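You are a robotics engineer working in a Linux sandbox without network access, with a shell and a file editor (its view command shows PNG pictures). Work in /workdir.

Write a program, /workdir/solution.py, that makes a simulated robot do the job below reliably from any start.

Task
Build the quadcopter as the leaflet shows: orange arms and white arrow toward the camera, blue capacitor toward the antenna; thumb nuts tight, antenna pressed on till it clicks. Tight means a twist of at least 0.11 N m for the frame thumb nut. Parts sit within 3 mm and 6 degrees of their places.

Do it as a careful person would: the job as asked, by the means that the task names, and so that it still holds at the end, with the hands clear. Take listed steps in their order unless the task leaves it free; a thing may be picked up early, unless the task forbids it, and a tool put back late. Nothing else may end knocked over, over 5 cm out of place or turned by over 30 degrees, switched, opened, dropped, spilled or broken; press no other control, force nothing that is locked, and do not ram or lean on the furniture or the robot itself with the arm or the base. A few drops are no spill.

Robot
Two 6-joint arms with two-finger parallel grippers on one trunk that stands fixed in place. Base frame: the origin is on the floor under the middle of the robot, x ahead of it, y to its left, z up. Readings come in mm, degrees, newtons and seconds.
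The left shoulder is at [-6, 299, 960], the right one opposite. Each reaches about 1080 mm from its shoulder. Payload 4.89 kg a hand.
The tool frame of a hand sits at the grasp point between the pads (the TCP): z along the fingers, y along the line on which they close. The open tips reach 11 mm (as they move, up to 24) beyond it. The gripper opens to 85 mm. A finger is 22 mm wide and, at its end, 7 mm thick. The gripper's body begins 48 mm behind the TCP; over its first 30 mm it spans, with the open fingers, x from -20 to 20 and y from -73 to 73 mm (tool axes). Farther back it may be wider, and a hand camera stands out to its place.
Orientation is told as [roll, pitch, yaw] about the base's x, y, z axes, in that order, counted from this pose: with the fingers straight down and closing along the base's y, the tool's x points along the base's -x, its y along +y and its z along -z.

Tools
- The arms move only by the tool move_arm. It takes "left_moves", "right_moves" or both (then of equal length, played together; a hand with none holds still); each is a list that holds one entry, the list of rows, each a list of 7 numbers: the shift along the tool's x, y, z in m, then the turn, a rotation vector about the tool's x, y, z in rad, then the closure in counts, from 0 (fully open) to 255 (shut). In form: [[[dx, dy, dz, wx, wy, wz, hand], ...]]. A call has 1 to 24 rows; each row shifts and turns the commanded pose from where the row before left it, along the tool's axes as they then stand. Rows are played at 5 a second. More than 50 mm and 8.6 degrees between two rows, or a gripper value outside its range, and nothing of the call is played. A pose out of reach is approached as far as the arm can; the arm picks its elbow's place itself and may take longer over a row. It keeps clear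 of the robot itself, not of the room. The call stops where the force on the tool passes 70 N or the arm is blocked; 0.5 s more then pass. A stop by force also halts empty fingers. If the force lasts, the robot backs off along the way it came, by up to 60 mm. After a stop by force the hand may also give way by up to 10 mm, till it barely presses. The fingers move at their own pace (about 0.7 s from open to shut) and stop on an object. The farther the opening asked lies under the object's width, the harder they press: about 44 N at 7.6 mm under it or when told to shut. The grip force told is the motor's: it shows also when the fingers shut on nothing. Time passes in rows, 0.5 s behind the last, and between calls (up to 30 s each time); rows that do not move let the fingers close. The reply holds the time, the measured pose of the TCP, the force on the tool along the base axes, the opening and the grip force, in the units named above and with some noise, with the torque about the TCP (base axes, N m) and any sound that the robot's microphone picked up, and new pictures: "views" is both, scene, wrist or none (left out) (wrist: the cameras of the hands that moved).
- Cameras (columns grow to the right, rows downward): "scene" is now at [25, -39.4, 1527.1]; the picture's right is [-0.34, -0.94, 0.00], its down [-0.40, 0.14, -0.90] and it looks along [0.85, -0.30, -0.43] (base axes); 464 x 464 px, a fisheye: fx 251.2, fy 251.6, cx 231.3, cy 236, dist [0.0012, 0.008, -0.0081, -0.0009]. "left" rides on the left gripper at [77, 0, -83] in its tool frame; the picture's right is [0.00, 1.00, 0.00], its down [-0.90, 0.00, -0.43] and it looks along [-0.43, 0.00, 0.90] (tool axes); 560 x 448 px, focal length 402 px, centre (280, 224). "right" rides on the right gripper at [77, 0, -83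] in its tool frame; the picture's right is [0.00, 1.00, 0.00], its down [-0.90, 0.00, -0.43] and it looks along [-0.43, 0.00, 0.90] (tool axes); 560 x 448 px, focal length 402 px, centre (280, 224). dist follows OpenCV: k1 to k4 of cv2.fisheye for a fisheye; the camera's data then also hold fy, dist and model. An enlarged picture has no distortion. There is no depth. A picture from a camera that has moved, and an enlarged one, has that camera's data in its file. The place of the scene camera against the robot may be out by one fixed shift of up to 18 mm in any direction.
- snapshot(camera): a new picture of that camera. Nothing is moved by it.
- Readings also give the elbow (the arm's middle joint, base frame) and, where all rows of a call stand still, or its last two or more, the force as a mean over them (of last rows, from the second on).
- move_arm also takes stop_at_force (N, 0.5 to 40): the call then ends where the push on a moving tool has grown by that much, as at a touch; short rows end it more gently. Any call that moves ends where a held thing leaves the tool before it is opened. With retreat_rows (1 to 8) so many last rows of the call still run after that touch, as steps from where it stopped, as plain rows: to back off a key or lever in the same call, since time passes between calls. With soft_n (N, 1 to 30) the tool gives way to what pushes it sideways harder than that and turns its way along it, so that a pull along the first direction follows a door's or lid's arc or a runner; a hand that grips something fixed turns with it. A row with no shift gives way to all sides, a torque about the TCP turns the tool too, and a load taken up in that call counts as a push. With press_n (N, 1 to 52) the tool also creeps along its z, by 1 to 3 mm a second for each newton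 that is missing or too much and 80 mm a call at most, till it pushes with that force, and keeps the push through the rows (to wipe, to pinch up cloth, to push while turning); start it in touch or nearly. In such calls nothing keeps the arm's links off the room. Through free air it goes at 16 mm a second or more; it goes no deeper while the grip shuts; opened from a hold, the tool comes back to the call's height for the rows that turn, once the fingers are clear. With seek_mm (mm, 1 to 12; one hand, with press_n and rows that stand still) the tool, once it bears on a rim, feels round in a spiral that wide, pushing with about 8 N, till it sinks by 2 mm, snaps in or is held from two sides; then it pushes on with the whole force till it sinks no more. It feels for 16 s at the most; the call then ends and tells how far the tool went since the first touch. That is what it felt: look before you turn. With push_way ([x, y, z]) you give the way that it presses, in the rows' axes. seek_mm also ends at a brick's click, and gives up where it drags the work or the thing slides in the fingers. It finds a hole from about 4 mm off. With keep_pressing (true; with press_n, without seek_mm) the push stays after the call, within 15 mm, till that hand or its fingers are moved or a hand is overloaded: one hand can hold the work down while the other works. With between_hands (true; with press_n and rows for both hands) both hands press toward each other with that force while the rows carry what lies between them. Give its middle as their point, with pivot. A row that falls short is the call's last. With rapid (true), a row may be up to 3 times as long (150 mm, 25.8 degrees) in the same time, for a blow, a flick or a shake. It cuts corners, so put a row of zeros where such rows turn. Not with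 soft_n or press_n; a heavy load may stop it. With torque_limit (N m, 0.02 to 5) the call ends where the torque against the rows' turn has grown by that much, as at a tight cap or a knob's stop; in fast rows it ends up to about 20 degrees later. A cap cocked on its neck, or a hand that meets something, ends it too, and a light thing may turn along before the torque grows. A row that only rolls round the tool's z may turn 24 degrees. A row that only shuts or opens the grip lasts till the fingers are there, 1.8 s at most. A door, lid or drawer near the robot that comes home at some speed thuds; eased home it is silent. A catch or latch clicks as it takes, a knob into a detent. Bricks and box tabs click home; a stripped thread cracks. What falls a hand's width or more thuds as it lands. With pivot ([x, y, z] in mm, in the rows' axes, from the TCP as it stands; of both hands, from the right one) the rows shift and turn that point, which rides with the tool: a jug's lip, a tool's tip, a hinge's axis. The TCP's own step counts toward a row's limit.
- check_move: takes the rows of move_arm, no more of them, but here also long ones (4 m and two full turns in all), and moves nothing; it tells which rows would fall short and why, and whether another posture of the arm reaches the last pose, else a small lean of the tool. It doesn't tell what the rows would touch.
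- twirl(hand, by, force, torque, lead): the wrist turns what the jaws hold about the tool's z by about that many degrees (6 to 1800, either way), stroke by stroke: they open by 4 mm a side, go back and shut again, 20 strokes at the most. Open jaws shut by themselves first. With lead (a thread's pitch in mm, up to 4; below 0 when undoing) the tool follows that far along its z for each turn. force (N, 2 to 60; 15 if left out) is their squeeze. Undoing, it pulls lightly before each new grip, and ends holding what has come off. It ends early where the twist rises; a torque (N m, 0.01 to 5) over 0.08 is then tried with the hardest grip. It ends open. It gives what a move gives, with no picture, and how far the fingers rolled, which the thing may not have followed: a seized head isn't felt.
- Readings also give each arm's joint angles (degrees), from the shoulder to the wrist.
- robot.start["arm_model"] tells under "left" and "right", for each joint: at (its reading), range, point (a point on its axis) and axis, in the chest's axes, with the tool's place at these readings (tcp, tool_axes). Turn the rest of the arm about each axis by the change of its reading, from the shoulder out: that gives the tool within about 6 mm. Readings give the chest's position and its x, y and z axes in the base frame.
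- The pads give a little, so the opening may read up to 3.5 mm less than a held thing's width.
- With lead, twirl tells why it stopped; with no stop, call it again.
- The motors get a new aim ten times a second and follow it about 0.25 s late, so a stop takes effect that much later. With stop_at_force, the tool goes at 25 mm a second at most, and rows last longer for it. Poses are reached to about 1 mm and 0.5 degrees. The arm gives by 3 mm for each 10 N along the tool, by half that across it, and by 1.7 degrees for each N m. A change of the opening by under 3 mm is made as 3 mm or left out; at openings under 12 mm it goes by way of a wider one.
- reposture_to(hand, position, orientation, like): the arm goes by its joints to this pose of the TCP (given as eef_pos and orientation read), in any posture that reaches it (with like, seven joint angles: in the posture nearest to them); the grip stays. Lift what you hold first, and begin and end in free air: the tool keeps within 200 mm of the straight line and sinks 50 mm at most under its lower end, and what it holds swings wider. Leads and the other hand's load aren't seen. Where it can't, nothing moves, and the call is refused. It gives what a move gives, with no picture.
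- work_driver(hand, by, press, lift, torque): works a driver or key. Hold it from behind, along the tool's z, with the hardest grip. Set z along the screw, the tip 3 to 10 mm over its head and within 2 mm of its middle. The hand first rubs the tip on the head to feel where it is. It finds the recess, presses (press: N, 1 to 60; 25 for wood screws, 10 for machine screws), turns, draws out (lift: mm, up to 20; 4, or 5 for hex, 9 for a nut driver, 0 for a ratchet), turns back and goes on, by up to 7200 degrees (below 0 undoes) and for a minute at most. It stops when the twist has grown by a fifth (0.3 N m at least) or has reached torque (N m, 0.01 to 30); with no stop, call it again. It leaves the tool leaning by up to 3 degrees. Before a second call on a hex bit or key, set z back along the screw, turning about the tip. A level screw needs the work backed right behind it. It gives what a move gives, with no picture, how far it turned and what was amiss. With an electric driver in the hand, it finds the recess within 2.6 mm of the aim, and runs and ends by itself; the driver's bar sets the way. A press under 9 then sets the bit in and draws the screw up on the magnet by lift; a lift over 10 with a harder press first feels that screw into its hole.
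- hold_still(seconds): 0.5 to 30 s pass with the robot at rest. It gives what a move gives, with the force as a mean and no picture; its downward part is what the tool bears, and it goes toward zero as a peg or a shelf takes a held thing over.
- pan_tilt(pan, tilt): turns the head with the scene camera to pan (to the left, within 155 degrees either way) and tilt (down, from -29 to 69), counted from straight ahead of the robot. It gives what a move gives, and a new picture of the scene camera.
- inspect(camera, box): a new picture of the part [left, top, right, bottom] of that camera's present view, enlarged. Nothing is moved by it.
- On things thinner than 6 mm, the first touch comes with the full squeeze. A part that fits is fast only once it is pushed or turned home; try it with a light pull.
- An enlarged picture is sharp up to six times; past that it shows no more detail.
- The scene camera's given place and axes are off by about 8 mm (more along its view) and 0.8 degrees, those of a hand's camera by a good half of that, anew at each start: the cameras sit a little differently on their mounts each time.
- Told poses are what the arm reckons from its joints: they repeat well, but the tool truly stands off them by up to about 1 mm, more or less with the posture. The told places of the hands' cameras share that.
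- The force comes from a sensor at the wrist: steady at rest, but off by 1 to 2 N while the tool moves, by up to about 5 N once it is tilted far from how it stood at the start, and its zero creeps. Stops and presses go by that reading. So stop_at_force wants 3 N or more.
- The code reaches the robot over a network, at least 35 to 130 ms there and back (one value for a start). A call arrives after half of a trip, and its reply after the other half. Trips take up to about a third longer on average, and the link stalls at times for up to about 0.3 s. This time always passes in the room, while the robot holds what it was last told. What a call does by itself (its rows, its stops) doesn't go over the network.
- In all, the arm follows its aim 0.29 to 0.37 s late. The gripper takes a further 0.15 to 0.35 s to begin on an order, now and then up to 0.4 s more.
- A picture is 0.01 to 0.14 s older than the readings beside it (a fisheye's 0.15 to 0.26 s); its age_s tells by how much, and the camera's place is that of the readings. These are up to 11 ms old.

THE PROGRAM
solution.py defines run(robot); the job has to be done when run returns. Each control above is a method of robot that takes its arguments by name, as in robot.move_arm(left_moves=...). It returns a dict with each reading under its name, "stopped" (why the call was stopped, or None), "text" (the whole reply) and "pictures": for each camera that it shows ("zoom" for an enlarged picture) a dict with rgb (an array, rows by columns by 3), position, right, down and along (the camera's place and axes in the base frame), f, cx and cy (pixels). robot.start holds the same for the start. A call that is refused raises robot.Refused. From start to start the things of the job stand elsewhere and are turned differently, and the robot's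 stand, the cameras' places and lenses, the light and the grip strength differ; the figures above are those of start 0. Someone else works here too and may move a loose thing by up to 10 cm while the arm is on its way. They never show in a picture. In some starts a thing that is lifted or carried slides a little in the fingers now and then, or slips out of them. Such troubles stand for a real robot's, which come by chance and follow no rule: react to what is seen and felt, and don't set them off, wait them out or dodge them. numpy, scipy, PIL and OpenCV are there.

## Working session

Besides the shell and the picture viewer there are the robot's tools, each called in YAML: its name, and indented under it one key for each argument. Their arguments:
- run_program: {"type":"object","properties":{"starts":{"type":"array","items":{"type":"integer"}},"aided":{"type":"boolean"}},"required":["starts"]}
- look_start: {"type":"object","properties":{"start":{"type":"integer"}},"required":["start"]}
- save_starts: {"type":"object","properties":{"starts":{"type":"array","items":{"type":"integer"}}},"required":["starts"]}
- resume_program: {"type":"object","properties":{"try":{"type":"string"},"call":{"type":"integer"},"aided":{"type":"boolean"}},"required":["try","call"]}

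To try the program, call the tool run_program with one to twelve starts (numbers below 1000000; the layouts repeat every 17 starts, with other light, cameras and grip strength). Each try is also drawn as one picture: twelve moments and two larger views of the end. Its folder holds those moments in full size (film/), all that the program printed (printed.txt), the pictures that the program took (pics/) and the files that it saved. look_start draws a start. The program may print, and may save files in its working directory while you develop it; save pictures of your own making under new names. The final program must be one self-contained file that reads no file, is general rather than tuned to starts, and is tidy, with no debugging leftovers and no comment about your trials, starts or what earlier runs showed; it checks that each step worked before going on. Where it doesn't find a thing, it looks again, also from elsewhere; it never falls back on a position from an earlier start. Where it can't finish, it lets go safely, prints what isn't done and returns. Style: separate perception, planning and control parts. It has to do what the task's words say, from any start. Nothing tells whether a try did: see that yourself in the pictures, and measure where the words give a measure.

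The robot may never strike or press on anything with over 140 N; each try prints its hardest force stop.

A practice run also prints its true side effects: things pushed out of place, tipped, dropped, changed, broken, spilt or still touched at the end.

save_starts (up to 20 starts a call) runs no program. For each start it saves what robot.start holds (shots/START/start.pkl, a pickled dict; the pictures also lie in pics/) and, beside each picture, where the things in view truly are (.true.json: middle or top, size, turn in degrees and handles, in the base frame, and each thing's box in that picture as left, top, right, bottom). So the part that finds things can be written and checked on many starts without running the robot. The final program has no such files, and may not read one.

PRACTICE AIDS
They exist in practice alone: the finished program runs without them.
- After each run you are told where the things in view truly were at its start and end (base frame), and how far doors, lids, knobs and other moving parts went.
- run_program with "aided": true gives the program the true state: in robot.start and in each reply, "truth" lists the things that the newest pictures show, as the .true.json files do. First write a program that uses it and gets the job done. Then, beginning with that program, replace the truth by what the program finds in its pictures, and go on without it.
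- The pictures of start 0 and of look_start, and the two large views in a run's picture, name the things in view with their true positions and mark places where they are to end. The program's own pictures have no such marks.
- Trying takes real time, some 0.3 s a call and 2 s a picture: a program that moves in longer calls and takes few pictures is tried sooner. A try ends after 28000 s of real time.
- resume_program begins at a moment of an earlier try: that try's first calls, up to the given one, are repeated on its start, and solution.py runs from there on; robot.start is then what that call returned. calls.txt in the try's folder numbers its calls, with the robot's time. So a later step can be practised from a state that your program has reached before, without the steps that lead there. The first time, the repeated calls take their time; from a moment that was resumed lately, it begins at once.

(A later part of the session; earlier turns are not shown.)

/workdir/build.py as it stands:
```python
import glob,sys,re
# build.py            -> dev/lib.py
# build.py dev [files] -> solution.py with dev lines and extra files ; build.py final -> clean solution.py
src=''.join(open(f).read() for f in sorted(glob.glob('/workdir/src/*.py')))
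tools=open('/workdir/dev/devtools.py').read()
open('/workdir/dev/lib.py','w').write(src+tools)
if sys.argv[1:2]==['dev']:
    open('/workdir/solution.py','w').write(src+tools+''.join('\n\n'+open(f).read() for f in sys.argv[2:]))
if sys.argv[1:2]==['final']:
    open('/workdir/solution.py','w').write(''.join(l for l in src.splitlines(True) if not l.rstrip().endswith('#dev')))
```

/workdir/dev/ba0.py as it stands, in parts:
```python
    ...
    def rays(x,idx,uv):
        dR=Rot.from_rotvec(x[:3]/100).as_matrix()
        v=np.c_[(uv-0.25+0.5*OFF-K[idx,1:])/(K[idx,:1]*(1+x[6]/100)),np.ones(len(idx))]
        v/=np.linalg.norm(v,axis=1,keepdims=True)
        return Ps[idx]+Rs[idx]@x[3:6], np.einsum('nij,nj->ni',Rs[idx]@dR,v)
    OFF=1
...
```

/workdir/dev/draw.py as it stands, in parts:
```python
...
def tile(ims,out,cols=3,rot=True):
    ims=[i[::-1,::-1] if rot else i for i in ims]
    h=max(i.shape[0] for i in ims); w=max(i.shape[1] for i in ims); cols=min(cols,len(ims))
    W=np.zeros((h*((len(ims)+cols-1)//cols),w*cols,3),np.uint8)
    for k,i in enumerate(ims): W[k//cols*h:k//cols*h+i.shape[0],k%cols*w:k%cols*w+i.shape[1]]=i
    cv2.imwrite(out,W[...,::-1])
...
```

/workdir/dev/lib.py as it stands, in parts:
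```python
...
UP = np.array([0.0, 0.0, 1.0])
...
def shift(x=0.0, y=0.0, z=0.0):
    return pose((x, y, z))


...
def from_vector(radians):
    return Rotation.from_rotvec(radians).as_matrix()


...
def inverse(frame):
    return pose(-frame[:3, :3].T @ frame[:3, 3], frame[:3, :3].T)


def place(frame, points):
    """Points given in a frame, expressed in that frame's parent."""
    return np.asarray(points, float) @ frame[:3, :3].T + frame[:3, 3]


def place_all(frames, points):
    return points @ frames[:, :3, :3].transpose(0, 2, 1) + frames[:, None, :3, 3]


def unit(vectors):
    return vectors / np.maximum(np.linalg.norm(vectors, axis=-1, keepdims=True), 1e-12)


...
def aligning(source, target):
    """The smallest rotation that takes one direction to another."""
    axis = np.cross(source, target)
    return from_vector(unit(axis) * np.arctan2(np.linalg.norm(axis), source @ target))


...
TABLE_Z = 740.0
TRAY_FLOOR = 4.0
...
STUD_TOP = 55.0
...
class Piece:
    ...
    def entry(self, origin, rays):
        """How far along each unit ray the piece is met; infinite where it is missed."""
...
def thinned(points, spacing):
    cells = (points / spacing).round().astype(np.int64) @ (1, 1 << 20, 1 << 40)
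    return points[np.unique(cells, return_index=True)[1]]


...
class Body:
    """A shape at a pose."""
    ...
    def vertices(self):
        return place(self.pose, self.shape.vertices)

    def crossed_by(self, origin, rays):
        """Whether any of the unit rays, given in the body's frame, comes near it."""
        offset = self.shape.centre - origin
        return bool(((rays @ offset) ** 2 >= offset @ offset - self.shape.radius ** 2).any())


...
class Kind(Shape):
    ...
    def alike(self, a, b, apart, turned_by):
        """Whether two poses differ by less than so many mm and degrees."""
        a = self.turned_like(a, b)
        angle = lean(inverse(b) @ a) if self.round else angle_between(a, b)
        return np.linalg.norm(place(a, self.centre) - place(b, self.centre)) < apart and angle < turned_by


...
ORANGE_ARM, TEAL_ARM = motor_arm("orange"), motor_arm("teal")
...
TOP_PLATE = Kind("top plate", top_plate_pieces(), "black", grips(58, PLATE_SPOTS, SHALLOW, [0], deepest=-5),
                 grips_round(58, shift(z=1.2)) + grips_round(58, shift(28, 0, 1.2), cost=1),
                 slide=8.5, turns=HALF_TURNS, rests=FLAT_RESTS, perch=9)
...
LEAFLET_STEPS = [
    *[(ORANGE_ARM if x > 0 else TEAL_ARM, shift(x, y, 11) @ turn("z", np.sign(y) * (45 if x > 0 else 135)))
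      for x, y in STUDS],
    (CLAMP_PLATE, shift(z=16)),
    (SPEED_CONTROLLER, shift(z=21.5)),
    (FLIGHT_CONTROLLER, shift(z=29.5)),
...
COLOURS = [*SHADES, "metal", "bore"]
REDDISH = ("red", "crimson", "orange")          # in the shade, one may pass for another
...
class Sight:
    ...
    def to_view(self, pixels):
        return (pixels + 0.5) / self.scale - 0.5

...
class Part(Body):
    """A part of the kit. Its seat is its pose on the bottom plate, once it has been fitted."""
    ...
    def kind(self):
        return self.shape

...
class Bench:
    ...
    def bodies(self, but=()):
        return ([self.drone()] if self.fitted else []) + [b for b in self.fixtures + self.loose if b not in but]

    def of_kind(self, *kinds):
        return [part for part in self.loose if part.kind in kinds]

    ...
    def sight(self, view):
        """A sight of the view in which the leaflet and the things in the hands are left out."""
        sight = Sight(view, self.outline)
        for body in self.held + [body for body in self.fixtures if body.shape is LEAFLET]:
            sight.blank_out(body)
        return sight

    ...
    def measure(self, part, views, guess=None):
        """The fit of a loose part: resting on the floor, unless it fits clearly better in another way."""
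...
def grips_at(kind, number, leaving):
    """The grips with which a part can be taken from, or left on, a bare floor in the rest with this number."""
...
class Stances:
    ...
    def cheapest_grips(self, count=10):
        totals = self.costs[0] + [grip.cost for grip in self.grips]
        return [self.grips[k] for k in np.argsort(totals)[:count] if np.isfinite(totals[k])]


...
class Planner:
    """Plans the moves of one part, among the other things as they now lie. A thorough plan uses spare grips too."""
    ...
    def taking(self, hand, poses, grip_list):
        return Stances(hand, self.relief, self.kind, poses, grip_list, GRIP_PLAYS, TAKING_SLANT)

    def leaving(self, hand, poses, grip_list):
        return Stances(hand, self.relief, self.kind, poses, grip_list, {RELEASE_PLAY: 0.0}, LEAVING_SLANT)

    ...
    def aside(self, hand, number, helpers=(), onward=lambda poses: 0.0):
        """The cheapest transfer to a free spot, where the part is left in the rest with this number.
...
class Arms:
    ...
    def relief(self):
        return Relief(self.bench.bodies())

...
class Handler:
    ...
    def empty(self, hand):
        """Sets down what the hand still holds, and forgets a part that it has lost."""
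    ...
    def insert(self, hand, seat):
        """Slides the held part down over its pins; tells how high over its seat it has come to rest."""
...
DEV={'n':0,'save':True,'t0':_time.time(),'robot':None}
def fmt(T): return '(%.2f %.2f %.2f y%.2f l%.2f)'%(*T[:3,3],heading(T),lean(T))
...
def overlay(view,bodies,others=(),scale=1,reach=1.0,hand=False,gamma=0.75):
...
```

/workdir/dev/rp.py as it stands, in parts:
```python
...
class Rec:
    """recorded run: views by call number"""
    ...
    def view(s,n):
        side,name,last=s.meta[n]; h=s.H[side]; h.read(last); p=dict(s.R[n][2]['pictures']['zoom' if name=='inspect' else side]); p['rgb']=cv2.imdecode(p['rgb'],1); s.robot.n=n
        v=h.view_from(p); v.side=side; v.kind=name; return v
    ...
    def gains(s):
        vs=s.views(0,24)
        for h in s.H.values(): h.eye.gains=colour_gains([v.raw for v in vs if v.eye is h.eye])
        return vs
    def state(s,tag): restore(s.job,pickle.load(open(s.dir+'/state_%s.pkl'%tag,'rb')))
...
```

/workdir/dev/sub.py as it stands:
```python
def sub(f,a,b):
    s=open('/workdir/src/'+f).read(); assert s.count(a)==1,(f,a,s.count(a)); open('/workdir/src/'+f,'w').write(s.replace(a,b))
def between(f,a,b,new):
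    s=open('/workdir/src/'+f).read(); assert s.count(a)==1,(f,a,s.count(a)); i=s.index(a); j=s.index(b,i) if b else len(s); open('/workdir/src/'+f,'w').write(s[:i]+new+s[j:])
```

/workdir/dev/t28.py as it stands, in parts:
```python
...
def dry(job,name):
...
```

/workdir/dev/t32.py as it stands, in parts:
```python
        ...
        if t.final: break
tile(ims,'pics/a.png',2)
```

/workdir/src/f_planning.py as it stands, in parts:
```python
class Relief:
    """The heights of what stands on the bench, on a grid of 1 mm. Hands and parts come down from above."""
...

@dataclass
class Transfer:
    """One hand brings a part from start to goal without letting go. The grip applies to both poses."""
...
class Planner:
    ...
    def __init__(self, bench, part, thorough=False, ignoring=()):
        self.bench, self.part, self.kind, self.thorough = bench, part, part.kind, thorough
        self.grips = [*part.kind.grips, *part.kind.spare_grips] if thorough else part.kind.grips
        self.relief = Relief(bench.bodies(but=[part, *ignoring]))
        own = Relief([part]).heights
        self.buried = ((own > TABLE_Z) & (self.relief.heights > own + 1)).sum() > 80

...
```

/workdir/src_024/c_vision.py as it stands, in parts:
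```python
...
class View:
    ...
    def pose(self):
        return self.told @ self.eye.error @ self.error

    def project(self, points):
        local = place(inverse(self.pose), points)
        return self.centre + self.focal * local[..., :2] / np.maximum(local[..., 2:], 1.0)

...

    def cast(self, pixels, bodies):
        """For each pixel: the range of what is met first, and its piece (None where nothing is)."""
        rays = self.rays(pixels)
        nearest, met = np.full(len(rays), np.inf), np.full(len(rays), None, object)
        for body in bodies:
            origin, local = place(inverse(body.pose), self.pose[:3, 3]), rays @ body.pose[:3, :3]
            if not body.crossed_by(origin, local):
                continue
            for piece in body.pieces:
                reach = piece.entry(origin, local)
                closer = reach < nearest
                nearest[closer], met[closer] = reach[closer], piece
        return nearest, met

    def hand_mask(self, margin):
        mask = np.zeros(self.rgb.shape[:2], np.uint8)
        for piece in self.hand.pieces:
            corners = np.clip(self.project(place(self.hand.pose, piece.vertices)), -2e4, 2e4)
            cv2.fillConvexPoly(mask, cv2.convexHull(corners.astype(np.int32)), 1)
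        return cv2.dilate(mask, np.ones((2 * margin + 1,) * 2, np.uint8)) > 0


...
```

```bash
cd /workdir && cat dev/t28.py dev/rp.py dev/t33.py dev/begin.py dev/sub.py dev/draw.py; ls runs | tail -30; ls runs/024_start19 | grep state
```

```text
# dry run of the planner from a survey state
from rp import *
def dry(job,name):
    b=job.bench; out=[]; t0=time.time(); job.scout.find=lambda kind:None if b.of_kind(kind) else (_ for _ in ()).throw(Impasse('none '+kind.name))
    def carry(t):
        g=inverse(FINGERS_DOWN)@t.grip.tool; ti=lambda T:round(float(180-lean(T@t.grip.tool)))
        out.append('%s%s %s c%.1f t%d/%d p%.0f%s'%(t.hand.side[0].upper(),'' if t.final else '~',t.part.kind.name[:6],t.cost,ti(t.start),ti(t.goal),t.play,'' if t.final else ' ->(%d,%d,%d)'%(*t.goal[:2,3],heading(t.goal))))
        t.part.pose=t.goal
        if t.final: b.add_to_drone(t.part,inverse(b.site)@t.goal)
        return t.final
    job.carry_out=carry; DEV['quiet']=True; DEV['limit']=0; DEV['troubles']=0
    try:
        job.persist(job.place_bottom_plate)
        for kind,seat in LEAFLET_STEPS: job.persist(job.advance,kind,seat)
        res='OK'
    except Impasse as e: res='FAIL %s'%e
    print(name,res,fmt(b.site),len(out),'%.0fs'%(time.time()-t0),' | '.join(out),flush=True)
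if __name__=='__main__':
  for run in sys.argv[1:]:
    r=Rec(run,0); r.state('survey'); dry(r.job,run)
from draw import *
import sys,lib
class Fake:
    class Refused(Exception): pass
    def __init__(s,start): s.start=start; s.n=0
class Rec:
    """recorded run: views by call number"""
    def __init__(s,run,upto=10**9):
        s.dir=glob.glob('/workdir/runs/%s'%run)[0]; f=open(s.dir+'/replies.pkl','rb'); s.R=[]
        while len(s.R)<=upto:
            try: s.R.append(pickle.load(f))
            except Exception: break
        s.robot=Fake(s.R[0][2]); s.job=Job(s.robot); s.b=s.job.bench; s.H={h.side:h for h in s.job.arms.hands}; s.meta={}; s.truths={}
        for n,(name,kw,r) in enumerate(s.R):
            if 'left_eef_pos' in r: last=r
            if name in('snapshot','inspect'): s.meta[n]=(kw['camera'],name,last)
            for t in r.get('truth') or []: s.truths.setdefault((t['name'],tuple(t['centre'])),t)
    def view(s,n):
        side,name,last=s.meta[n]; h=s.H[side]; h.read(last); p=dict(s.R[n][2]['pictures']['zoom' if name=='inspect' else side]); p['rgb']=cv2.imdecode(p['rgb'],1); s.robot.n=n
        v=h.view_from(p); v.side=side; v.kind=name; return v
    def views(s,a,b,side=None,kind=None): return [s.view(n) for n,m in s.meta.items() if a<=n<=b and side in(None,m[0]) and kind in(None,m[1])]
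    def gains(s):
        vs=s.views(0,24)
        for h in s.H.values(): h.eye.gains=colour_gains([v.raw for v in vs if v.eye is h.eye])
        return vs
    def state(s,tag): restore(s.job,pickle.load(open(s.dir+'/state_%s.pkl'%tag,'rb')))
    def true(s,kind,near):
        c=[t for t in s.truths.values() if NAMES.get(t['name']) is kind]
        return min(c,key=lambda t:np.linalg.norm(np.array(t['centre'])-near)) if c else None
# survey replay, compared with the recorded survey state
from rp import *
for run in sys.argv[1:]:
    r=Rec(run,70); old=pickle.load(open(r.dir+'/state_survey.pkl','rb')); vs=r.gains(); b=r.b; DEV['quiet']=True
    for h,(c,e,g) in zip(r.job.arms.hands,old['hands']): h.eye.error=e
    vs=[v for v in r.views(0,26,None,'snapshot')]; t0=time.time(); b.map_out(vs); b.review(vs)
    out=[]
    for p in b.loose:
        d=min([np.linalg.norm(place(T,p.kind.centre)-p.centre) for n,T in old['loose'] if n==p.kind.name],default=999)
        if d>1.5: out.append((p.kind.name,fmt(p.pose),round(d,1)))
    print(run,len(b.loose),len(old['loose']),{k.name:v for k,v in b.missing().items()},out,'%.0fs'%(time.time()-t0),flush=True)
def begin(robot,run,tag):
    robot=Spy(robot); first=_pickle.load(open('/workdir/runs/%s/replies.pkl'%run,'rb'))[2]
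    robot.start={**{k:first[k] for k in('arm_model','chest position','chest axes')},**robot.start}
    if 'left_eef_pos' not in robot.start: robot.start.update(robot.hold_still(seconds=0.5))
    job=Job(robot); restore(job,_pickle.load(open('/workdir/runs/%s/state_%s.pkl'%(run,tag),'rb'))); return job
def sub(f,a,b):
    s=open('/workdir/src/'+f).read(); assert s.count(a)==1,(f,a,s.count(a)); open('/workdir/src/'+f,'w').write(s.replace(a,b))
def between(f,a,b,new):
    s=open('/workdir/src/'+f).read(); assert s.count(a)==1,(f,a,s.count(a)); i=s.index(a); j=s.index(b,i) if b else len(s); open('/workdir/src/'+f,'w').write(s[:i]+new+s[j:])
import numpy as np,cv2,pickle,glob,time,json
from lib import *
DEV['save']=False
def tile(ims,out,cols=3,rot=True):
    ims=[i[::-1,::-1] if rot else i for i in ims]
    h=max(i.shape[0] for i in ims); w=max(i.shape[1] for i in ims); cols=min(cols,len(ims))
    W=np.zeros((h*((len(ims)+cols-1)//cols),w*cols,3),np.uint8)
    for k,i in enumerate(ims): W[k//cols*h:k//cols*h+i.shape[0],k%cols*w:k%cols*w+i.shape[1]]=i
    cv2.imwrite(out,W[...,::-1])
DOWN=FINGERS_DOWN
def toolpose(p,o): return pose(p,Rotation.from_euler('xyz',o,degrees=True).as_matrix())@DOWN
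def replies(run,pics=True):
    f=open(glob.glob('/workdir/runs/%s*/replies.pkl'%run)[0],'rb'); out=[]
    while True:
        try: n,kw,r=pickle.load(f)
        except Exception: return out
        if pics:
            for p in r['pictures'].values(): p['rgb']=cv2.imdecode(p['rgb'],1)
        out.append((n,kw,r))
010_start0
011_start0
012_start0
013_start0
014_start0
015_start0
016_start0
017_start0
018_start1
018_start6
018_start7
018_start9
019_start2
019_start3
019_start4
019_start5
020_start2
021_start2
022_start0
022_start1
022_start4
022_start7
023_start0
023_start1
023_start4
023_start7
024_start19
024_start20
024_start22
024_start23
state_1.pkl
state_10.pkl
state_11.pkl
state_12.pkl
state_13.pkl
state_14.pkl
state_15.pkl
state_16.pkl
state_17.pkl
state_18.pkl
state_2.pkl
state_3.pkl
state_4.pkl
state_5.pkl
state_6.pkl
state_7.pkl
state_8.pkl
state_9.pkl
state_survey.pkl
```

```bash
cd /workdir && python3 build.py && (timeout 560 python3 dev/t28.py 024_start19 024_start22 023_start1 > /tmp/a.txt 2>&1 & timeout 560 python3 dev/t28.py 018_start6 018_start9 023_start7 > /tmp/b.txt 2>&1; wait; cat /tmp/a.txt /tmp/b.txt)
```

```text
024_start19 OK (790.00 -240.00 740.00 y90.00 l0.00) 23 33s R~ bottom c0.6 t0/0 p5 ->(790,-240,90) | R orange c1.6 t0/0 p5 | R orange c1.8 t14/15 p5 | R teal m c0.3 t1/0 p5 | R teal m c3.4 t29/30 p5 | R clamp  c0.8 t5/0 p5 | R speed  c0.8 t0/0 p5 | R~ flight c5.5 t0/0 p5 ->(860,-470,-75) | R flight c2.4 t0/0 p5 | R nose c c2.4 t0/0 p5 | R stando c1.3 t0/0 p5 | R stando c1.3 t0/0 p5 | R stando c2.0 t0/0 p5 | R stando c2.2 t2/0 p5 | R top pl c0.8 t0/0 p5 | R thumb  c0.0 t0/0 p5 | R thumb  c0.0 t0/0 p5 | R~ thumb  c3.9 t12/12 p5 ->(860,-455,-14) | R thumb  c0.0 t0/0 p5 | R~ thumb  c5.1 t12/12 p5 ->(830,-440,-14) | R thumb  c0.0 t0/0 p5 | L~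 antenn c3.0 t0/0 p5 ->(755,-5,-14) | R antenn c0.0 t0/0 p5
024_start22 FAIL none orange motor arm (790.00 -290.00 740.00 y-90.00 l0.00) 2 4s R~ bottom c0.2 t0/0 p5 ->(790,-290,-90) | R orange c0.6 t1/0 p5
Trying again: there is no way to grip the teal motor arm.
023_start1 FAIL dev limit (880.00 -300.00 740.00 y90.00 l0.00) 6 12s R~ bottom c0.8 t0/0 p5 ->(880,-300,90) | R orange c0.7 t0/0 p5 | R~ orange c8.9 t15/13 p5 ->(818,-145,-30) | R orange c0.6 t5/0 p5 | R~ teal m c9.8 t30/28 p5 ->(813,-172,-14) | R teal m c0.3 t5/0 p5
018_start6 OK (790.00 -190.00 740.00 y90.00 l0.00) 26 44s R~ bottom c0.3 t0/0 p5 ->(790,-190,90) | R orange c2.9 t25/30 p5 | R orange c3.3 t5/0 p5 | R teal m c1.4 t10/15 p5 | L~ teal m c4.6 t5/5 p5 ->(728,30,29) | R teal m c0.6 t5/0 p5 | R clamp  c0.1 t0/0 p5 | R speed  c0.9 t0/0 p5 | R~ flight c6.5 t0/0 p5 ->(830,-425,-75) | R flight c2.0 t0/0 p5 | L~ nose c c6.5 t15/15 p5 ->(765,40,0) | R nose c c1.3 t0/0 p5 | R stando c1.4 t0/0 p5 | R stando c1.3 t0/0 p5 | R stando c2.1 t0/0 p5 | R stando c6.7 t45/45 p5 | R top pl c1.2 t0/0 p5 | R thumb  c0.0 t0/0 p5 | R~ thumb  c3.5 t0/0 p5 ->(860,-425,-14) | R thumb  c0.0 t0/0 p5 | R~ thumb  c3.7 t0/0 p5 ->(860,-395,-14) | R thumb  c0.0 t0/0 p5 | R~ thumb  c4.8 t0/0 p5 ->(815,-545,-14) | R thumb  c0.0 t0/0 p5 | L~ antenn c3.3 t0/0 p5 ->(770,40,-14) | R antenn c0.0 t0/0 p5
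Traceback (most recent call last):
  File "/workdir/dev/t28.py", line 20, in <module>
    r=Rec(run,0); r.state('survey'); dry(r.job,run)
                  ~~~~~~~^^^^^^^^^^
  File "/workdir/dev/rp.py", line 26, in state
    def state(s,tag): restore(s.job,pickle.load(open(s.dir+'/state_%s.pkl'%tag,'rb')))
                                                ~~~~^^^^^^^^^^^^^^^^^^^^^^^^^^^^^^^^
FileNotFoundError: [Errno 2] No such file or directory: '/workdir/runs/018_start9/state_survey.pkl'
```

```bash
cd /workdir && grep -n "plan teal\|examined teal" runs/023_start1/log.txt | cut -c1-260; grep -n "orange" runs/024_start22/log.txt | head -20 | cut -c1-200
cat > dev/t35.py <<'E'
from rp import *
r=Rec('023_start1',0); r.state(4); b=r.b; job=r.job
for p in b.of_kind(TEAL_ARM):
    print(fmt(p.pose))
    for th in (False,True):
        P=Planner(b,p,th)
        for h in job.arms.hands:
            t0=time.time(); s=P.taking(h,p.pose,P.grips); print(th,h.side,np.isfinite(s.costs).sum(),[ (round(g.width),round(g.cost,1),g in grips_at(TEAL_ARM,0,True)) for g in s.cheapest_grips()],time.time()-t0)
E
python3 dev/t35.py
```

```text
133:#167 plan teal motor arm right False 5.51 (888.12 40.27 754.99 y-87.17 l0.04) (781.05 -121.05 741.92 y-45.00 l5.40) grip [-60.29 0.00 -21.29 | 0.00 30.00 0.00] 5.00
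136:#174 examined teal motor arm (888.15 40.31 755.49 y-87.09 l0.27) 0.89 696.12
142:#186 plan teal motor arm right True 0.10 (780.66 -121.23 741.79 y-44.90 l4.96) (900.84 -332.57 751.04 y-45.37 l0.04) grip [-48.00 0.00 -21.58 | 0.00 0.00 0.00] 5.00
144:#192 examined teal motor arm (780.59 -121.25 741.52 y-44.73 l5.61) 0.82 622.30
155:#211 plan teal motor arm right False 9.13 (987.99 45.36 755.28 y-86.99 l0.14) (791.00 -113.42 741.92 y-60.00 l5.40) grip [-110.97 -10.34 -34.69 | -31.29 -18.07 -116.78] 5.00
157:#217 examined teal motor arm (988.04 45.67 754.73 y-86.96 l0.03) 0.89 649.46
163:#229 plan teal motor arm right True 0.45 (790.62 -114.02 741.52 y-60.01 l5.30) (858.75 -332.64 751.08 y-135.37 l0.01) grip [-48.00 0.00 -21.58 | 0.00 0.00 0.00] 5.00
165:#236 examined teal motor arm (790.66 -114.42 742.35 y-60.00 l5.13) 0.81 603.65
6:#24      measure orange motor arm free (848.72 38.73 759.72 y-86.81 l4.11) 0.54 rest (851.32 37.18 747.04 y-86.59 l4.85) 0.31 276.00
7:#24    new orange motor arm (856.76 37.77 745.92 y-87.00 l5.40) (848.72 38.73 759.72 y-86.81 l4.11) 0.54 492.00
33:#57      measure orange motor arm free (842.91 43.10 753.19 y-86.03 l5.93) 0.76 rest (843.09 43.15 753.25 y-85.92 l0.93) 0.78 768.00
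34:#57    new orange motor arm (845.76 44.00 745.92 y-87.00 l5.40) (843.09 43.15 753.25 y-85.92 l0.93) 0.78 768.00
75:#97      measure orange motor arm free (695.85 -8.45 751.62 y-55.68 l4.63) 0.57 rest (695.75 -8.45 751.98 y-55.80 l2.23) 0.60 522.00
76:#97    new orange motor arm (696.37 -9.23 745.92 y-55.50 l5.40) (695.75 -8.45 751.98 y-55.80 l2.23) 0.60 522.00
85:#115 === step 1 orange motor arm
86:#115 plan orange motor arm right True 0.54 (843.09 43.15 753.25 y-85.92 l0.93) (810.82 -321.93 751.03 y-45.29 l0.22) grip [-48.00 0.00 -21.58 | 0.00 0.00 0.00] 5.00
89:#121      measure orange motor arm free (841.95 42.74 756.34 y-85.97 l0.32) 0.81 rest (841.95 42.69 756.39 y-85.93 l0.61) 0.79 587.82
90:#121 examined orange motor arm (841.95 42.69 756.39 y-85.93 l0.61) 0.79 587.82
98:#136  insert orange motor arm 0 True at 0.43 [-0.07 0.25 0.94 | -0.04 0.53 0.27] [0.  0.7 0.2]
99:#139  seated orange motor arm [-0.76 0.35 1.00 | -0.31 -0.68 0.15] 0.85 137.56 drone (790.51 -289.65 739.99 y-90.37 l0.05) 0.97 344.61
100:#139 === step 2 orange motor arm
101:#139 plan orange motor arm right True 1.27 (695.75 -8.45 751.98 y-55.80 l2.23) (769.31 -321.52 750.98 y-135.37 l0.05) grip [-48.00 0.00 -25.38 | 0.00 0.00 0.00] 5.00
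103:#145      measure orange motor arm free (694.90 -7.92 751.44 y-55.62 l2.81) 0.72 rest (694.89 -7.96 751.49 y-55.67 l2.45) 0.72 535.36
104:#145      measure orange motor arm free (694.90 -7.92 751.43 y-55.61 l2.82) 0.72 rest (694.89 -7.96 751.49 y-55.67 l2.45) 0.72 535.37
105:#145      measure orange motor arm free (694.90 -7.92 751.44 y-55.62 l2.80) 0.72 rest (694.89 -7.96 751.48 y-55.67 l2.45) 0.72 535.37
106:#145      measure orange motor arm free (696.00 -7.08 756.41 y-55.52 l145.67) 0.66 rest (699.49 -4.90 750.49 y-54.05 l90.06) 0.22 131.73
107:#145      measure orange motor arm free (692.42 -10.99 750.23 y-55.22 l66.38) 0.45 rest (689.66 -12.17 749.38 y-54.99 l90.00) 0.36 244.26
108:#145 examined orange motor arm (694.89 -7.96 751.49 y-55.67 l2.45) 0.72 535.37
(987.99 45.36 755.28 y-86.99 l0.14)
False left 0 [] 0.09757184982299805
False right 10 [(28, 3.3, True), (28, 3.3, True), (28, 3.0, True), (28, 3.0, True), (28, 3.3, True), (28, 3.3, True), (28, 3.0, True), (28, 3.0, True), (28, 3.0, True), (28, 3.0, True)] 0.08766627311706543
True left 0 [] 0.06878972053527832
True right 10 [(28, 3.3, True), (28, 3.3, True), (28, 3.0, True), (28, 3.0, True), (28, 3.3, True), (28, 3.3, True), (28, 3.0, True), (28, 3.0, True), (28, 3.0, True), (28, 3.0, True)] 0.02210402488708496
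```

```bash
cd /workdir && cat > dev/t35.py <<'E'
from t28 import *
r=Rec('023_start1',0); r.state('survey'); b=r.b; job=r.job
old=b.forget; b.forget=lambda k:None
dry(job,'x')
seat=LEAFLET_STEPS[len(b.fitted)-1][1]
for p in b.of_kind(TEAL_ARM):
    print(fmt(p.pose))
    for th in (False,True):
        P=Planner(b,p,th); print('buried',P.buried)
        for h in job.arms.hands:
            t0=time.time(); s=P.taking(h,p.pose,P.grips); print(th,h.side,np.isfinite(s.costs).sum(),[ (round(g.width),round(g.cost,1),g in grips_at(TEAL_ARM,0,True)) for g in s.cheapest_grips()],time.time()-t0)
        h=job.arms.right
        print('seat grips',len(P.leaving(h,b.site@seat,[g for g in p.kind.grips if g.fits]).cheapest_grips()))
        print(P.aside(h,0))
for p in b.loose: print(p.kind.name,fmt(p.pose))
E
python3 dev/t35.py
```

```text
Trying again: there is no way to grip the teal motor arm.
x FAIL dev limit (880.00 -300.00 740.00 y90.00 l0.00) 6 12s R~ bottom c0.8 t0/0 p5 ->(880,-300,90) | R orange c0.7 t0/0 p5 | R~ orange c8.9 t15/13 p5 ->(818,-145,-30) | R orange c0.6 t5/0 p5 | R~ teal m c9.8 t30/28 p5 ->(813,-172,-14) | R teal m c0.3 t5/0 p5
(893.10 40.22 744.04 y-89.75 l6.35)
buried True
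False left 26 [(12, 1.1, True), (12, 1.1, True), (12, 1.5, True), (12, 1.5, True), (12, 2.8, True), (28, 3.3, True), (28, 3.3, True), (28, 3.3, True), (28, 3.0, True), (28, 3.0, True)] 0.0762331485748291
False right 35 [(12, 0.0, True), (12, 0.8, True), (12, 1.0, True), (12, 1.8, True), (12, 2.5, True), (28, 3.0, True), (28, 3.3, True), (28, 3.0, True), (28, 3.3, True), (28, 3.0, True)] 0.049677133560180664
seat grips 10
None
buried True
True left 73 [(12, 0.7, True), (12, 0.7, True), (12, 0.8, True), (12, 0.8, True), (12, 0.8, True), (12, 1.1, True), (12, 0.8, True), (12, 1.2, True), (12, 1.2, True), (12, 1.1, True)] 0.12649822235107422
True right 121 [(28, 1.0, True), (28, 1.0, True), (12, 0.7, True), (12, 0.0, True), (12, 0.7, True), (12, 0.8, True), (28, 1.0, True), (28, 1.0, True), (12, 0.8, True), (12, 0.8, True)] 0.08936953544616699
seat grips 10
None
teal motor arm (893.10 40.22 744.04 y-89.75 l6.35)
top plate (915.37 -688.79 753.46 y0.03 l0.21)
clamp plate (912.01 -709.57 756.41 y38.93 l1.12)
speed controller (934.61 -495.80 744.26 y-89.65 l0.04)
flight controller (992.71 -493.72 744.09 y-90.40 l0.01)
nose camera (836.38 90.19 743.83 y144.17 l0.01)
thumb nut (840.36 -475.80 743.88 y0.62 l0.00)
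antenna (946.43 123.43 743.92 y3.64 l0.02)
standoff (962.48 -585.78 743.94 y1.02 l0.01)
thumb nut (933.32 -619.79 744.04 y0.06 l0.00)
thumb nut (897.23 -559.74 743.96 y-4.51 l0.00)
standoff (825.52 -677.95 744.03 y0.87 l0.01)
standoff (783.66 -707.85 740.01 y0.07 l0.01)
standoff (816.53 -439.70 740.14 y5.49 l0.01)
thumb nut (1032.42 -547.73 740.04 y2.13 l0.00)
```

```bash
cd /workdir && cat > /tmp/e.py <<'E'
import sys; sys.path.insert(0,'/workdir/dev')
from sub import *
between('c_vision.py','    def cast(self, pixels, bodies):','    def hand_mask','''    def cast(self, pixels, bodies):
        return cast(self.pose[:3, 3], self.rays(pixels), bodies)

''')
sub('c_vision.py','''@dataclass
class Eye:''','''def cast(origin, rays, bodies):
    """For each unit ray: the range of what is met first, and its piece (None where nothing is)."""
    nearest, met = np.full(len(rays), np.inf), np.full(len(rays), None, object)
    for body in bodies:
        start, local = place(inverse(body.pose), origin), rays @ body.pose[:3, :3]
        for piece in body.pieces if body.crossed_by(start, local) else ():
            reach = piece.entry(start, local)
            closer = reach < nearest
            nearest[closer], met[closer] = reach[closer], piece
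    return nearest, met


@dataclass
class Eye:''')
sub('f_planning.py','''        self.buried = ((own > TABLE_Z) & (self.relief.heights > own + 1)).sum() > 80''',
'''        cover = Relief(bench.bodies(but=[part, *ignoring, *bench.fixtures])).heights
        self.buried = ((own > TABLE_Z) & (cover > own + 1)).sum() > 80''')
E
python3 /tmp/e.py
cat > src/cd_searching.py <<'E'


# A part that has fallen may lie any way round and on top of anything. It is searched for by its colours
# in several views at once.

DIRECTIONS = unit(thinned(unit(np.random.default_rng(0).normal(size=(5000, 3))), 0.26))
SAMPLES = 160


@lru_cache(maxsize=None)
def aspects(kind):
    """How a part shows from each of the directions: points spread evenly over it, their colours, and its area."""
    points, colours, areas = [], [], []
    for direction in DIRECTIONS:
        eye, across = kind.centre + 260 * direction, aligning(UP, direction)[:, :2]
        extent = (kind.vertices - kind.centre) @ across * 1.1
        spots = np.random.default_rng(0).uniform(extent.min(0), extent.max(0), (3000, 2))
        rays = unit(kind.centre + spots @ across.T - eye)
        ranges, pieces = cast(eye, rays, [Body(kind, np.eye(4))])
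        hits = np.flatnonzero(np.isfinite(ranges))
        chosen = np.resize(hits, SAMPLES)
        points.append(eye + rays[chosen] * ranges[chosen, None])
        colours.append([COLOURS.index(piece.colour) for piece in pieces[chosen]])
        areas.append(np.ptp(extent, axis=0).prod() * len(hits) / len(rays))
    return np.array(points), np.array(colours), np.array(areas)


class Clues:
    """For each colour and pixel of a sight: how much better that colour explains the pixel than the known things."""

    def __init__(self, sight, bodies):
        self.sight, shape = sight, sight.clear.shape
        pixels = np.stack(np.meshgrid(*map(np.arange, shape[::-1])), -1).reshape(-1, 2)
        ranges, pieces = sight.view.cast(sight.to_view(pixels), bodies)
        expected = np.array([piece.colour if piece else "mat" for piece in pieces]).reshape(shape)
        explained = sight.bare.copy()
        for name in np.unique(expected):
            chance = sum(sight.chances[alike] for alike in (REDDISH if name in REDDISH else [name]))
            near = cv2.dilate(np.uint8(expected == name), np.ones((3, 3), np.uint8))
            explained = np.maximum(explained, np.minimum(chance, 1) * near)
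        self.ranges = ranges.reshape(shape)
        self.gains = np.array([cv2.GaussianBlur((sight.chances[name] - explained) * sight.clear, (0, 0), 1)
                               for name in COLOURS])
        self.gains[:, [0, -1]] = self.gains[:, :, [0, -1]] = 0

    def rays_to(self, colour):
        """Rays to the unexplained pixels of this colour."""
        rows, columns = np.nonzero(self.gains[COLOURS.index(colour)] > 0.4)
        return self.sight.view.rays(self.sight.to_view(np.c_[columns, rows]))

    def scores(self, kind, frames):
        """For each pose of a part, the square mm that it explains, less those that it contradicts."""
        points, colours, areas = aspects(kind)
        eye = self.sight.view.pose[:3, 3]
        toward = np.einsum("ni,nij->nj", eye - frames[:, :3, 3], frames[:, :3, :3]) - kind.centre
        aspect = (toward @ DIRECTIONS.T).argmax(1)
        world = place_all(frames, points[aspect])
        pixels = np.clip(np.rint(self.sight.project(world)), 0, np.array(self.ranges.shape[::-1]) - 1).astype(int)
        where = pixels[..., 1], pixels[..., 0]
        shown = np.linalg.norm(world - eye, axis=2) < self.ranges[where] + 3
        return (self.gains[(colours[aspect], *where)] * shown).mean(1) * areas[aspect]


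def scattered_poses(kind, clue, floor, rng, count=5000):
    """Random poses, half of them in the part's usual rests, that put its key colour where the clue shows it."""
    rays = clue.rays_to(kind.key_colour)
    if not len(rays):
        return np.empty((0, 4, 4))
    frames = np.tile(np.eye(4), (count, 1, 1))
    frames[:, :3, :3] = from_vector(rng.uniform(0, 2 * np.pi, (count, 1)) * UP) @ rng.choice(kind.rests, count)[:, :3, :3]
    frames[::2, :3, :3] = Rotation.from_quat(rng.normal(size=(count // 2, 4))).as_matrix()
    anchors = np.einsum("nij,nj->ni", frames[:, :3, :3], rng.choice(kind.key.rough_skin, count))
    heights = anchors[:, 2] - (frames[:, 2, :3] @ kind.vertices.T).min(1) + STUD_TOP * rng.random(count) ** 3
    eye, rays = clue.sight.view.pose[:3, 3], rng.choice(rays, count)
    frames[:, :3, 3] = eye + rays * ((floor + heights - eye[2]) / np.minimum(rays[:, 2], -0.1))[:, None] - anchors
    return frames


def likely_poses(kind, clues, allowed, count=4):
    """The poses that explain the clues best, found by climbing from random ones; each with its score.
    Allowed tells of poses whether they may be taken."""
    def scores(frames):
        return np.where(allowed(frames), np.mean([clue.scores(kind, frames) for clue in clues], 0), -np.inf)

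    rng = np.random.default_rng()
    frames = np.vstack([scattered_poses(kind, clue, TABLE_Z + TRAY_FLOOR, rng) for clue in clues])
    frames = frames[allowed(frames)]
    if not len(frames):
        return []
    values = scores(frames)
    spread = (kind.rough_skin - kind.centre).var(0)
    scales = np.r_[1, 1, 1, (spread.sum() - spread) ** -0.5]
    for stride, number in zip(np.geomspace(8, 1, 30), np.geomspace(120, 24, 30).astype(int)):
        best = np.argsort(-values)[:number]
        frames, values = frames[best], values[best]
        moves = rng.normal(size=(len(best) * 16, 6)) * rng.random((len(best) * 16, 6)) ** 2 * stride * scales
        steps = np.tile(np.eye(4), (len(moves), 1, 1))
        steps[:, :3, :3] = from_vector(moves[:, 3:])
        steps[:, :3, 3] = moves[:, :3] + kind.centre - steps[:, :3, :3] @ kind.centre
        trials = np.concatenate([frames[:, None], frames[:, None] @ steps.reshape(-1, 16, 4, 4)], 1)
        results = scores(trials.reshape(-1, 4, 4)).reshape(len(best), -1)
        frames, values = trials[np.arange(len(best)), results.argmax(1)], results.max(1)
    found = []
    for k in np.argsort(-values):
        if values[k] > max(0.6 * values.max(), 15) and not any(kind.alike(frames[k], other, 6, 25) for other, _ in found):
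            found.append((frames[k], values[k]))
    return found[:count]
E
python3 build.py; cat > dev/t36.py <<'E'
from rp import *
def search(b,kind,views,near=None,but=()):
    t0=time.time(); clues=[Clues(b.sight(v),b.bodies(but=but)) for v in views]; t1=time.time(); aspects(kind); t2=time.time()
    def allowed(F):
        ok=((F[:,2,:3]@kind.vertices.T).min(1)+F[:,2,3])>TABLE_Z-2
        return ok
    found=likely_poses(kind,clues,allowed); t3=time.time()
    print('times',round(t1-t0,1),round(t2-t1,1),round(t3-t2,1))
    DEV['quiet']=True; fits=[]
    for f,s in found:
        p=Part(kind,f); b.loose.append(p); old=[q for q in b.loose if q in but]; b.loose=[q for q in b.loose if q not in but]
        fit=b.measure(p,views); b.loose.remove(p); b.loose+=old
        print(fmt(f),round(s),'->',fmt(fit.pose),round(fit.support,2),round(fit.length),'score',np.mean([c.scores(kind,fit.pose[None]) for c in clues]).round()); fits.append(fit)
    return fits,clues
if __name__=='__main__':
    print(len(DIRECTIONS))
    r=Rec('024_start22',560); r.state(13); b=r.b
    print([(n,m[0],m[1]) for n,m in r.meta.items() if n>495])
E
python3 dev/t36.py; tail -25 runs/024_start22/log.txt | cut -c1-200
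```

```text
238
[(501, 'right', 'inspect'), (503, 'right', 'inspect'), (510, 'right', 'snapshot'), (514, 'left', 'snapshot'), (516, 'left', 'snapshot'), (518, 'left', 'snapshot'), (520, 'left', 'snapshot'), (524, 'right', 'snapshot'), (526, 'right', 'snapshot'), (528, 'right', 'snapshot'), (530, 'right', 'snapshot'), (532, 'right', 'snapshot'), (534, 'right', 'snapshot'), (538, 'left', 'snapshot'), (540, 'left', 'snapshot'), (542, 'left', 'snapshot'), (544, 'left', 'snapshot'), (548, 'right', 'snapshot'), (550, 'right', 'snapshot'), (552, 'right', 'snapshot'), (554, 'right', 'snapshot'), (556, 'right', 'snapshot'), (558, 'right', 'snapshot')]
#465      measure standoff free (911.69 -438.53 739.66 y0.30 l0.46) 0.86 rest (911.67 -438.52 740.00 y0.48 l0.00) 0.86 36.00
#465    new standoff (911.24 -438.42 740.00 y0.00 l0.00) (911.67 -438.52 740.00 y0.48 l0.00) 0.86 36.00
#465 plan standoff right True 2.07 (911.67 -438.52 740.00 y-14.52 l0.00) (811.73 -257.53 758.93 y59.73 l0.09) grip [0.00 0.00 -43.59 | 0.00 0.00 0.00] 5.00
#471      measure standoff free (911.61 -438.12 740.44 y-16.06 l0.78) 0.97 rest (911.87 -438.26 740.16 y-15.40 l0.06) 0.89 102.54
#471 examined standoff (911.87 -438.26 740.16 y-15.40 l0.06) 0.89 102.54
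#473  down [-0.42 -0.36 0.41 | -0.20 -0.06 0.00] [-0.3  0.8  0.8]
#474  shut 10.90 [-0.42 -0.36 0.21 | -0.20 -0.06 0.00] [-0.5  0.5  1.2]
#476  held [-0.13 -0.09 -0.33 | 0.18 0.12 0.00] 0.94 39.51
#478  drone (790.70 -289.59 739.90 y-90.32 l0.03) 0.88 993.87
#478  held [-0.23 0.04 -0.07 | -0.00 0.02 0.01] 1.00 31.13
#482  hover drone [-0.16 -0.09 0.12 | -0.02 0.07 0.12] 0.89 396.86 part [0.05 -0.01 -0.02 | -0.04 0.01 0.00] 0.83 30.14
#483    lined up 0 [ 0.08 -0.08]
#486  insert standoff 0 True at 0.18 [0.29 0.09 0.16 | -0.01 0.35 -0.42] [-0.4  0.1  0.6]
#489  seated standoff [-0.11 0.13 0.69 | 0.04 0.56 0.17] 0.76 39.41 drone (790.90 -289.24 740.00 y-90.35 l0.12) 0.84 880.86
#489 === step 13 top plate
#489 plan top plate right True 1.19 (816.52 -688.48 752.81 y-0.24 l0.14) (790.97 -289.31 786.50 y89.65 l0.12) grip [0.00 0.00 -20.59 | 0.00 0.00 0.00] 5.00
#495      measure top plate free (816.58 -687.56 752.91 y-0.27 l0.03) 0.72 rest (817.77 -687.72 744.40 y0.75 l0.02) 0.14 211.99
#495      measure top plate free (816.58 -687.56 752.91 y-0.27 l0.03) 0.73 rest (817.77 -687.73 744.40 y0.75 l0.02) 0.14 211.98
#495 examined top plate (816.58 -687.56 752.91 y-0.27 l0.03) 0.73 1202.00
#498  down [-0.52 0.18 6.79 | 0.03 0.01 -0.27] [-0.5  1.5  1.1]
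#499  shut 58.00 [-0.93 -1.02 4.59 | 0.33 -0.19 -0.27] [-1.9 -0.7  3.2]
#501  held [-0.46 -0.04 -0.22 | -0.14 0.16 -0.07] 0.93 646.80
#503  drone (791.13 -289.37 739.99 y-90.33 l0.01) 0.80 647.03
#503  held [-0.01 0.02 0.11 | -0.12 0.01 -0.06] 0.95 591.82
#505 TROUBLE the top plate has left the fingers
```

```bash
cd /workdir && cat > dev/t37.py <<'E'
from t36 import *
r=Rec('024_start22',560); r.state(13); b=r.b; b.loose=[p for p in b.loose if p.kind is not TOP_PLATE]
vs=[r.view(n) for n in (510,524,528)]
fits,cl=search(b,TOP_PLATE,vs); print(fmt(b.site@shift(z=46.5)))
ims=[overlay(v,[Part(TOP_PLATE,fits[0].pose)],b.bodies()) for v in vs]
ims+=[np.repeat(np.uint8(np.clip(cv2.resize(c.gains[COLOURS.index('black')],(560,448))*127+128,0,255))[...,None],3,2) for c in cl]
tile(ims,'pics/a.png')
r=Rec('024_start19',800); r.state(18); b=r.b; b.loose=[]
print([(n,m[0],m[1]) for n,m in r.meta.items() if n>700])
E
python3 dev/t37.py; tail -32 runs/024_start19/log.txt | cut -c1-200
```

```text
times 1.4 1.1 1.7
(790.79 -289.09 784.74 y89.31 l2.96) 1948 -> (790.70 -289.24 786.91 y89.62 l0.63) 0.93 762 score 1905.0
(793.69 -286.84 776.36 y-95.54 l18.28) 1922 -> (790.72 -289.23 786.83 y-90.40 l0.46) 0.94 759 score 1927.0
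(791.74 -288.92 782.22 y-88.99 l24.09) 1864 -> (790.72 -289.23 786.85 y-90.39 l0.37) 0.94 759 score 1919.0
(792.55 -293.89 776.58 y-90.98 l22.84) 1752 -> (790.72 -289.24 786.82 y-90.39 l0.37) 0.94 759 score 1920.0
(790.97 -289.31 786.50 y-90.35 l0.12)
[(712, 'left', 'snapshot'), (713, 'left', 'inspect'), (715, 'left', 'inspect'), (720, 'left', 'inspect'), (726, 'left', 'snapshot'), (730, 'right', 'snapshot'), (731, 'right', 'inspect'), (733, 'right', 'inspect'), (738, 'left', 'snapshot'), (739, 'left', 'inspect'), (741, 'left', 'inspect'), (747, 'left', 'inspect'), (753, 'left', 'snapshot'), (757, 'left', 'snapshot'), (761, 'left', 'snapshot'), (765, 'left', 'snapshot'), (769, 'left', 'snapshot')]
#715 examined antenna (854.76 176.55 744.23 y-13.10 l0.04) 0.92 240.75
#717  down [0.17 0.15 0.90 | -0.22 0.03 -0.00] [0.4 0.2 0.7]
#718  shut 17.20 [0.17 0.15 0.70 | -0.22 -0.07 -0.00] [0.3 0.3 0.9]
#720  held [-0.07 -0.40 0.54 | 0.02 -0.07 0.00] 0.87 99.26
#721 TROUBLE the left arm did not get there (stopped in row 10 (left hand): the held thing left the tool; the commanded pose is now the measured one)
#726      measure antenna free (734.26 5.93 749.94 y-6.61 l93.14) 0.83 rest (734.35 5.88 750.30 y-162.48 l87.50) 0.77 129.00
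#726    new antenna (734.25 5.65 746.34 y-162.00 l87.50) (734.35 5.88 750.30 y-162.48 l87.50) 0.77 129.00
#726 plan antenna right False 5.89 (734.35 5.88 750.30 y17.52 l87.50) (740.00 -5.00 744.00 y-45.00 l0.00) grip [-17.33 0.00 -74.58 | 0.00 45.00 0.00] 5.00
#733      measure antenna free (734.58 6.86 756.68 y-136.04 l96.53) 0.90 rest (732.34 4.08 750.20 y15.45 l87.52) 0.23 67.88
#733 examined antenna (734.58 6.86 756.68 y-136.04 l96.53) 0.90 292.71
#733 plan antenna left False 7.08 (734.58 6.86 756.68 y43.96 l96.53) (740.00 -5.00 744.00 y-15.00 l0.00) grip [19.33 0.00 -75.58 | 0.00 -45.00 0.00] 5.00
#741      measure antenna free (734.32 6.27 757.86 y0.52 l96.82) 0.84 rest (734.29 6.81 750.50 y-161.29 l87.52) 0.43 172.85
#741 examined antenna (734.32 6.27 757.86 y0.52 l96.82) 0.84 342.25
#744  down [0.54 -0.05 0.17 | 0.13 0.02 0.08] [ 1.5 -2.7 -1.4]
#745  shut 17.60 [0.54 -0.05 0.17 | 0.13 0.02 0.08] [ 1.7 -2.5 -1.3]
#747  held [-0.81 -0.12 0.70 | -0.18 0.03 0.16] 0.86 145.06
#748 TROUBLE the left arm did not get there (stopped in row 16 (left hand): the held thing left the tool; the commanded pose is now the measured one)
#753      measure antenna free (749.96 19.40 747.40 y73.80 l90.54) 0.85 rest (748.85 19.35 750.29 y-126.07 l87.50) 0.74 117.00
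#753    new antenna (748.67 19.39 750.34 y-126.00 l87.50) (749.96 19.40 747.40 y73.80 l90.54) 0.85 120.00
#753 TROUBLE there is no way to grip the antenna
#757      measure antenna free (749.99 19.22 747.28 y-48.34 l89.49) 0.86 rest (748.86 19.31 750.29 y-126.13 l87.50) 0.74 117.00
#757    new antenna (748.62 19.43 750.34 y-126.00 l87.50) (749.99 19.22 747.28 y-48.34 l89.49) 0.86 114.00
#757 TROUBLE there is no way to grip the antenna
#761      measure antenna free (749.66 19.29 747.72 y-98.02 l88.76) 0.90 rest (748.81 19.32 750.29 y-126.07 l87.50) 0.74 117.00
#761    new antenna (749.27 19.84 750.34 y-126.00 l87.50) (749.66 19.29 747.72 y-98.02 l88.76) 0.90 78.00
#761 TROUBLE there is no way to grip the antenna
#765      measure antenna free (750.03 19.14 747.53 y-80.44 l88.57) 0.89 rest (749.08 19.20 750.29 y-126.36 l87.50) 0.74 117.00
#765    new antenna (749.34 19.68 750.34 y-126.00 l87.50) (750.03 19.14 747.53 y-80.44 l88.57) 0.89 126.00
#765 TROUBLE there is no way to grip the antenna
#769      measure antenna free (750.18 19.44 746.97 y-86.66 l88.85) 0.91 rest (748.99 19.64 750.29 y-126.19 l87.50) 0.77 123.00
#769    new antenna (749.33 19.65 750.34 y-126.00 l87.50) (750.18 19.44 746.97 y-86.66 l88.85) 0.91 117.00
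#769 TROUBLE there is no way to grip the antenna
```

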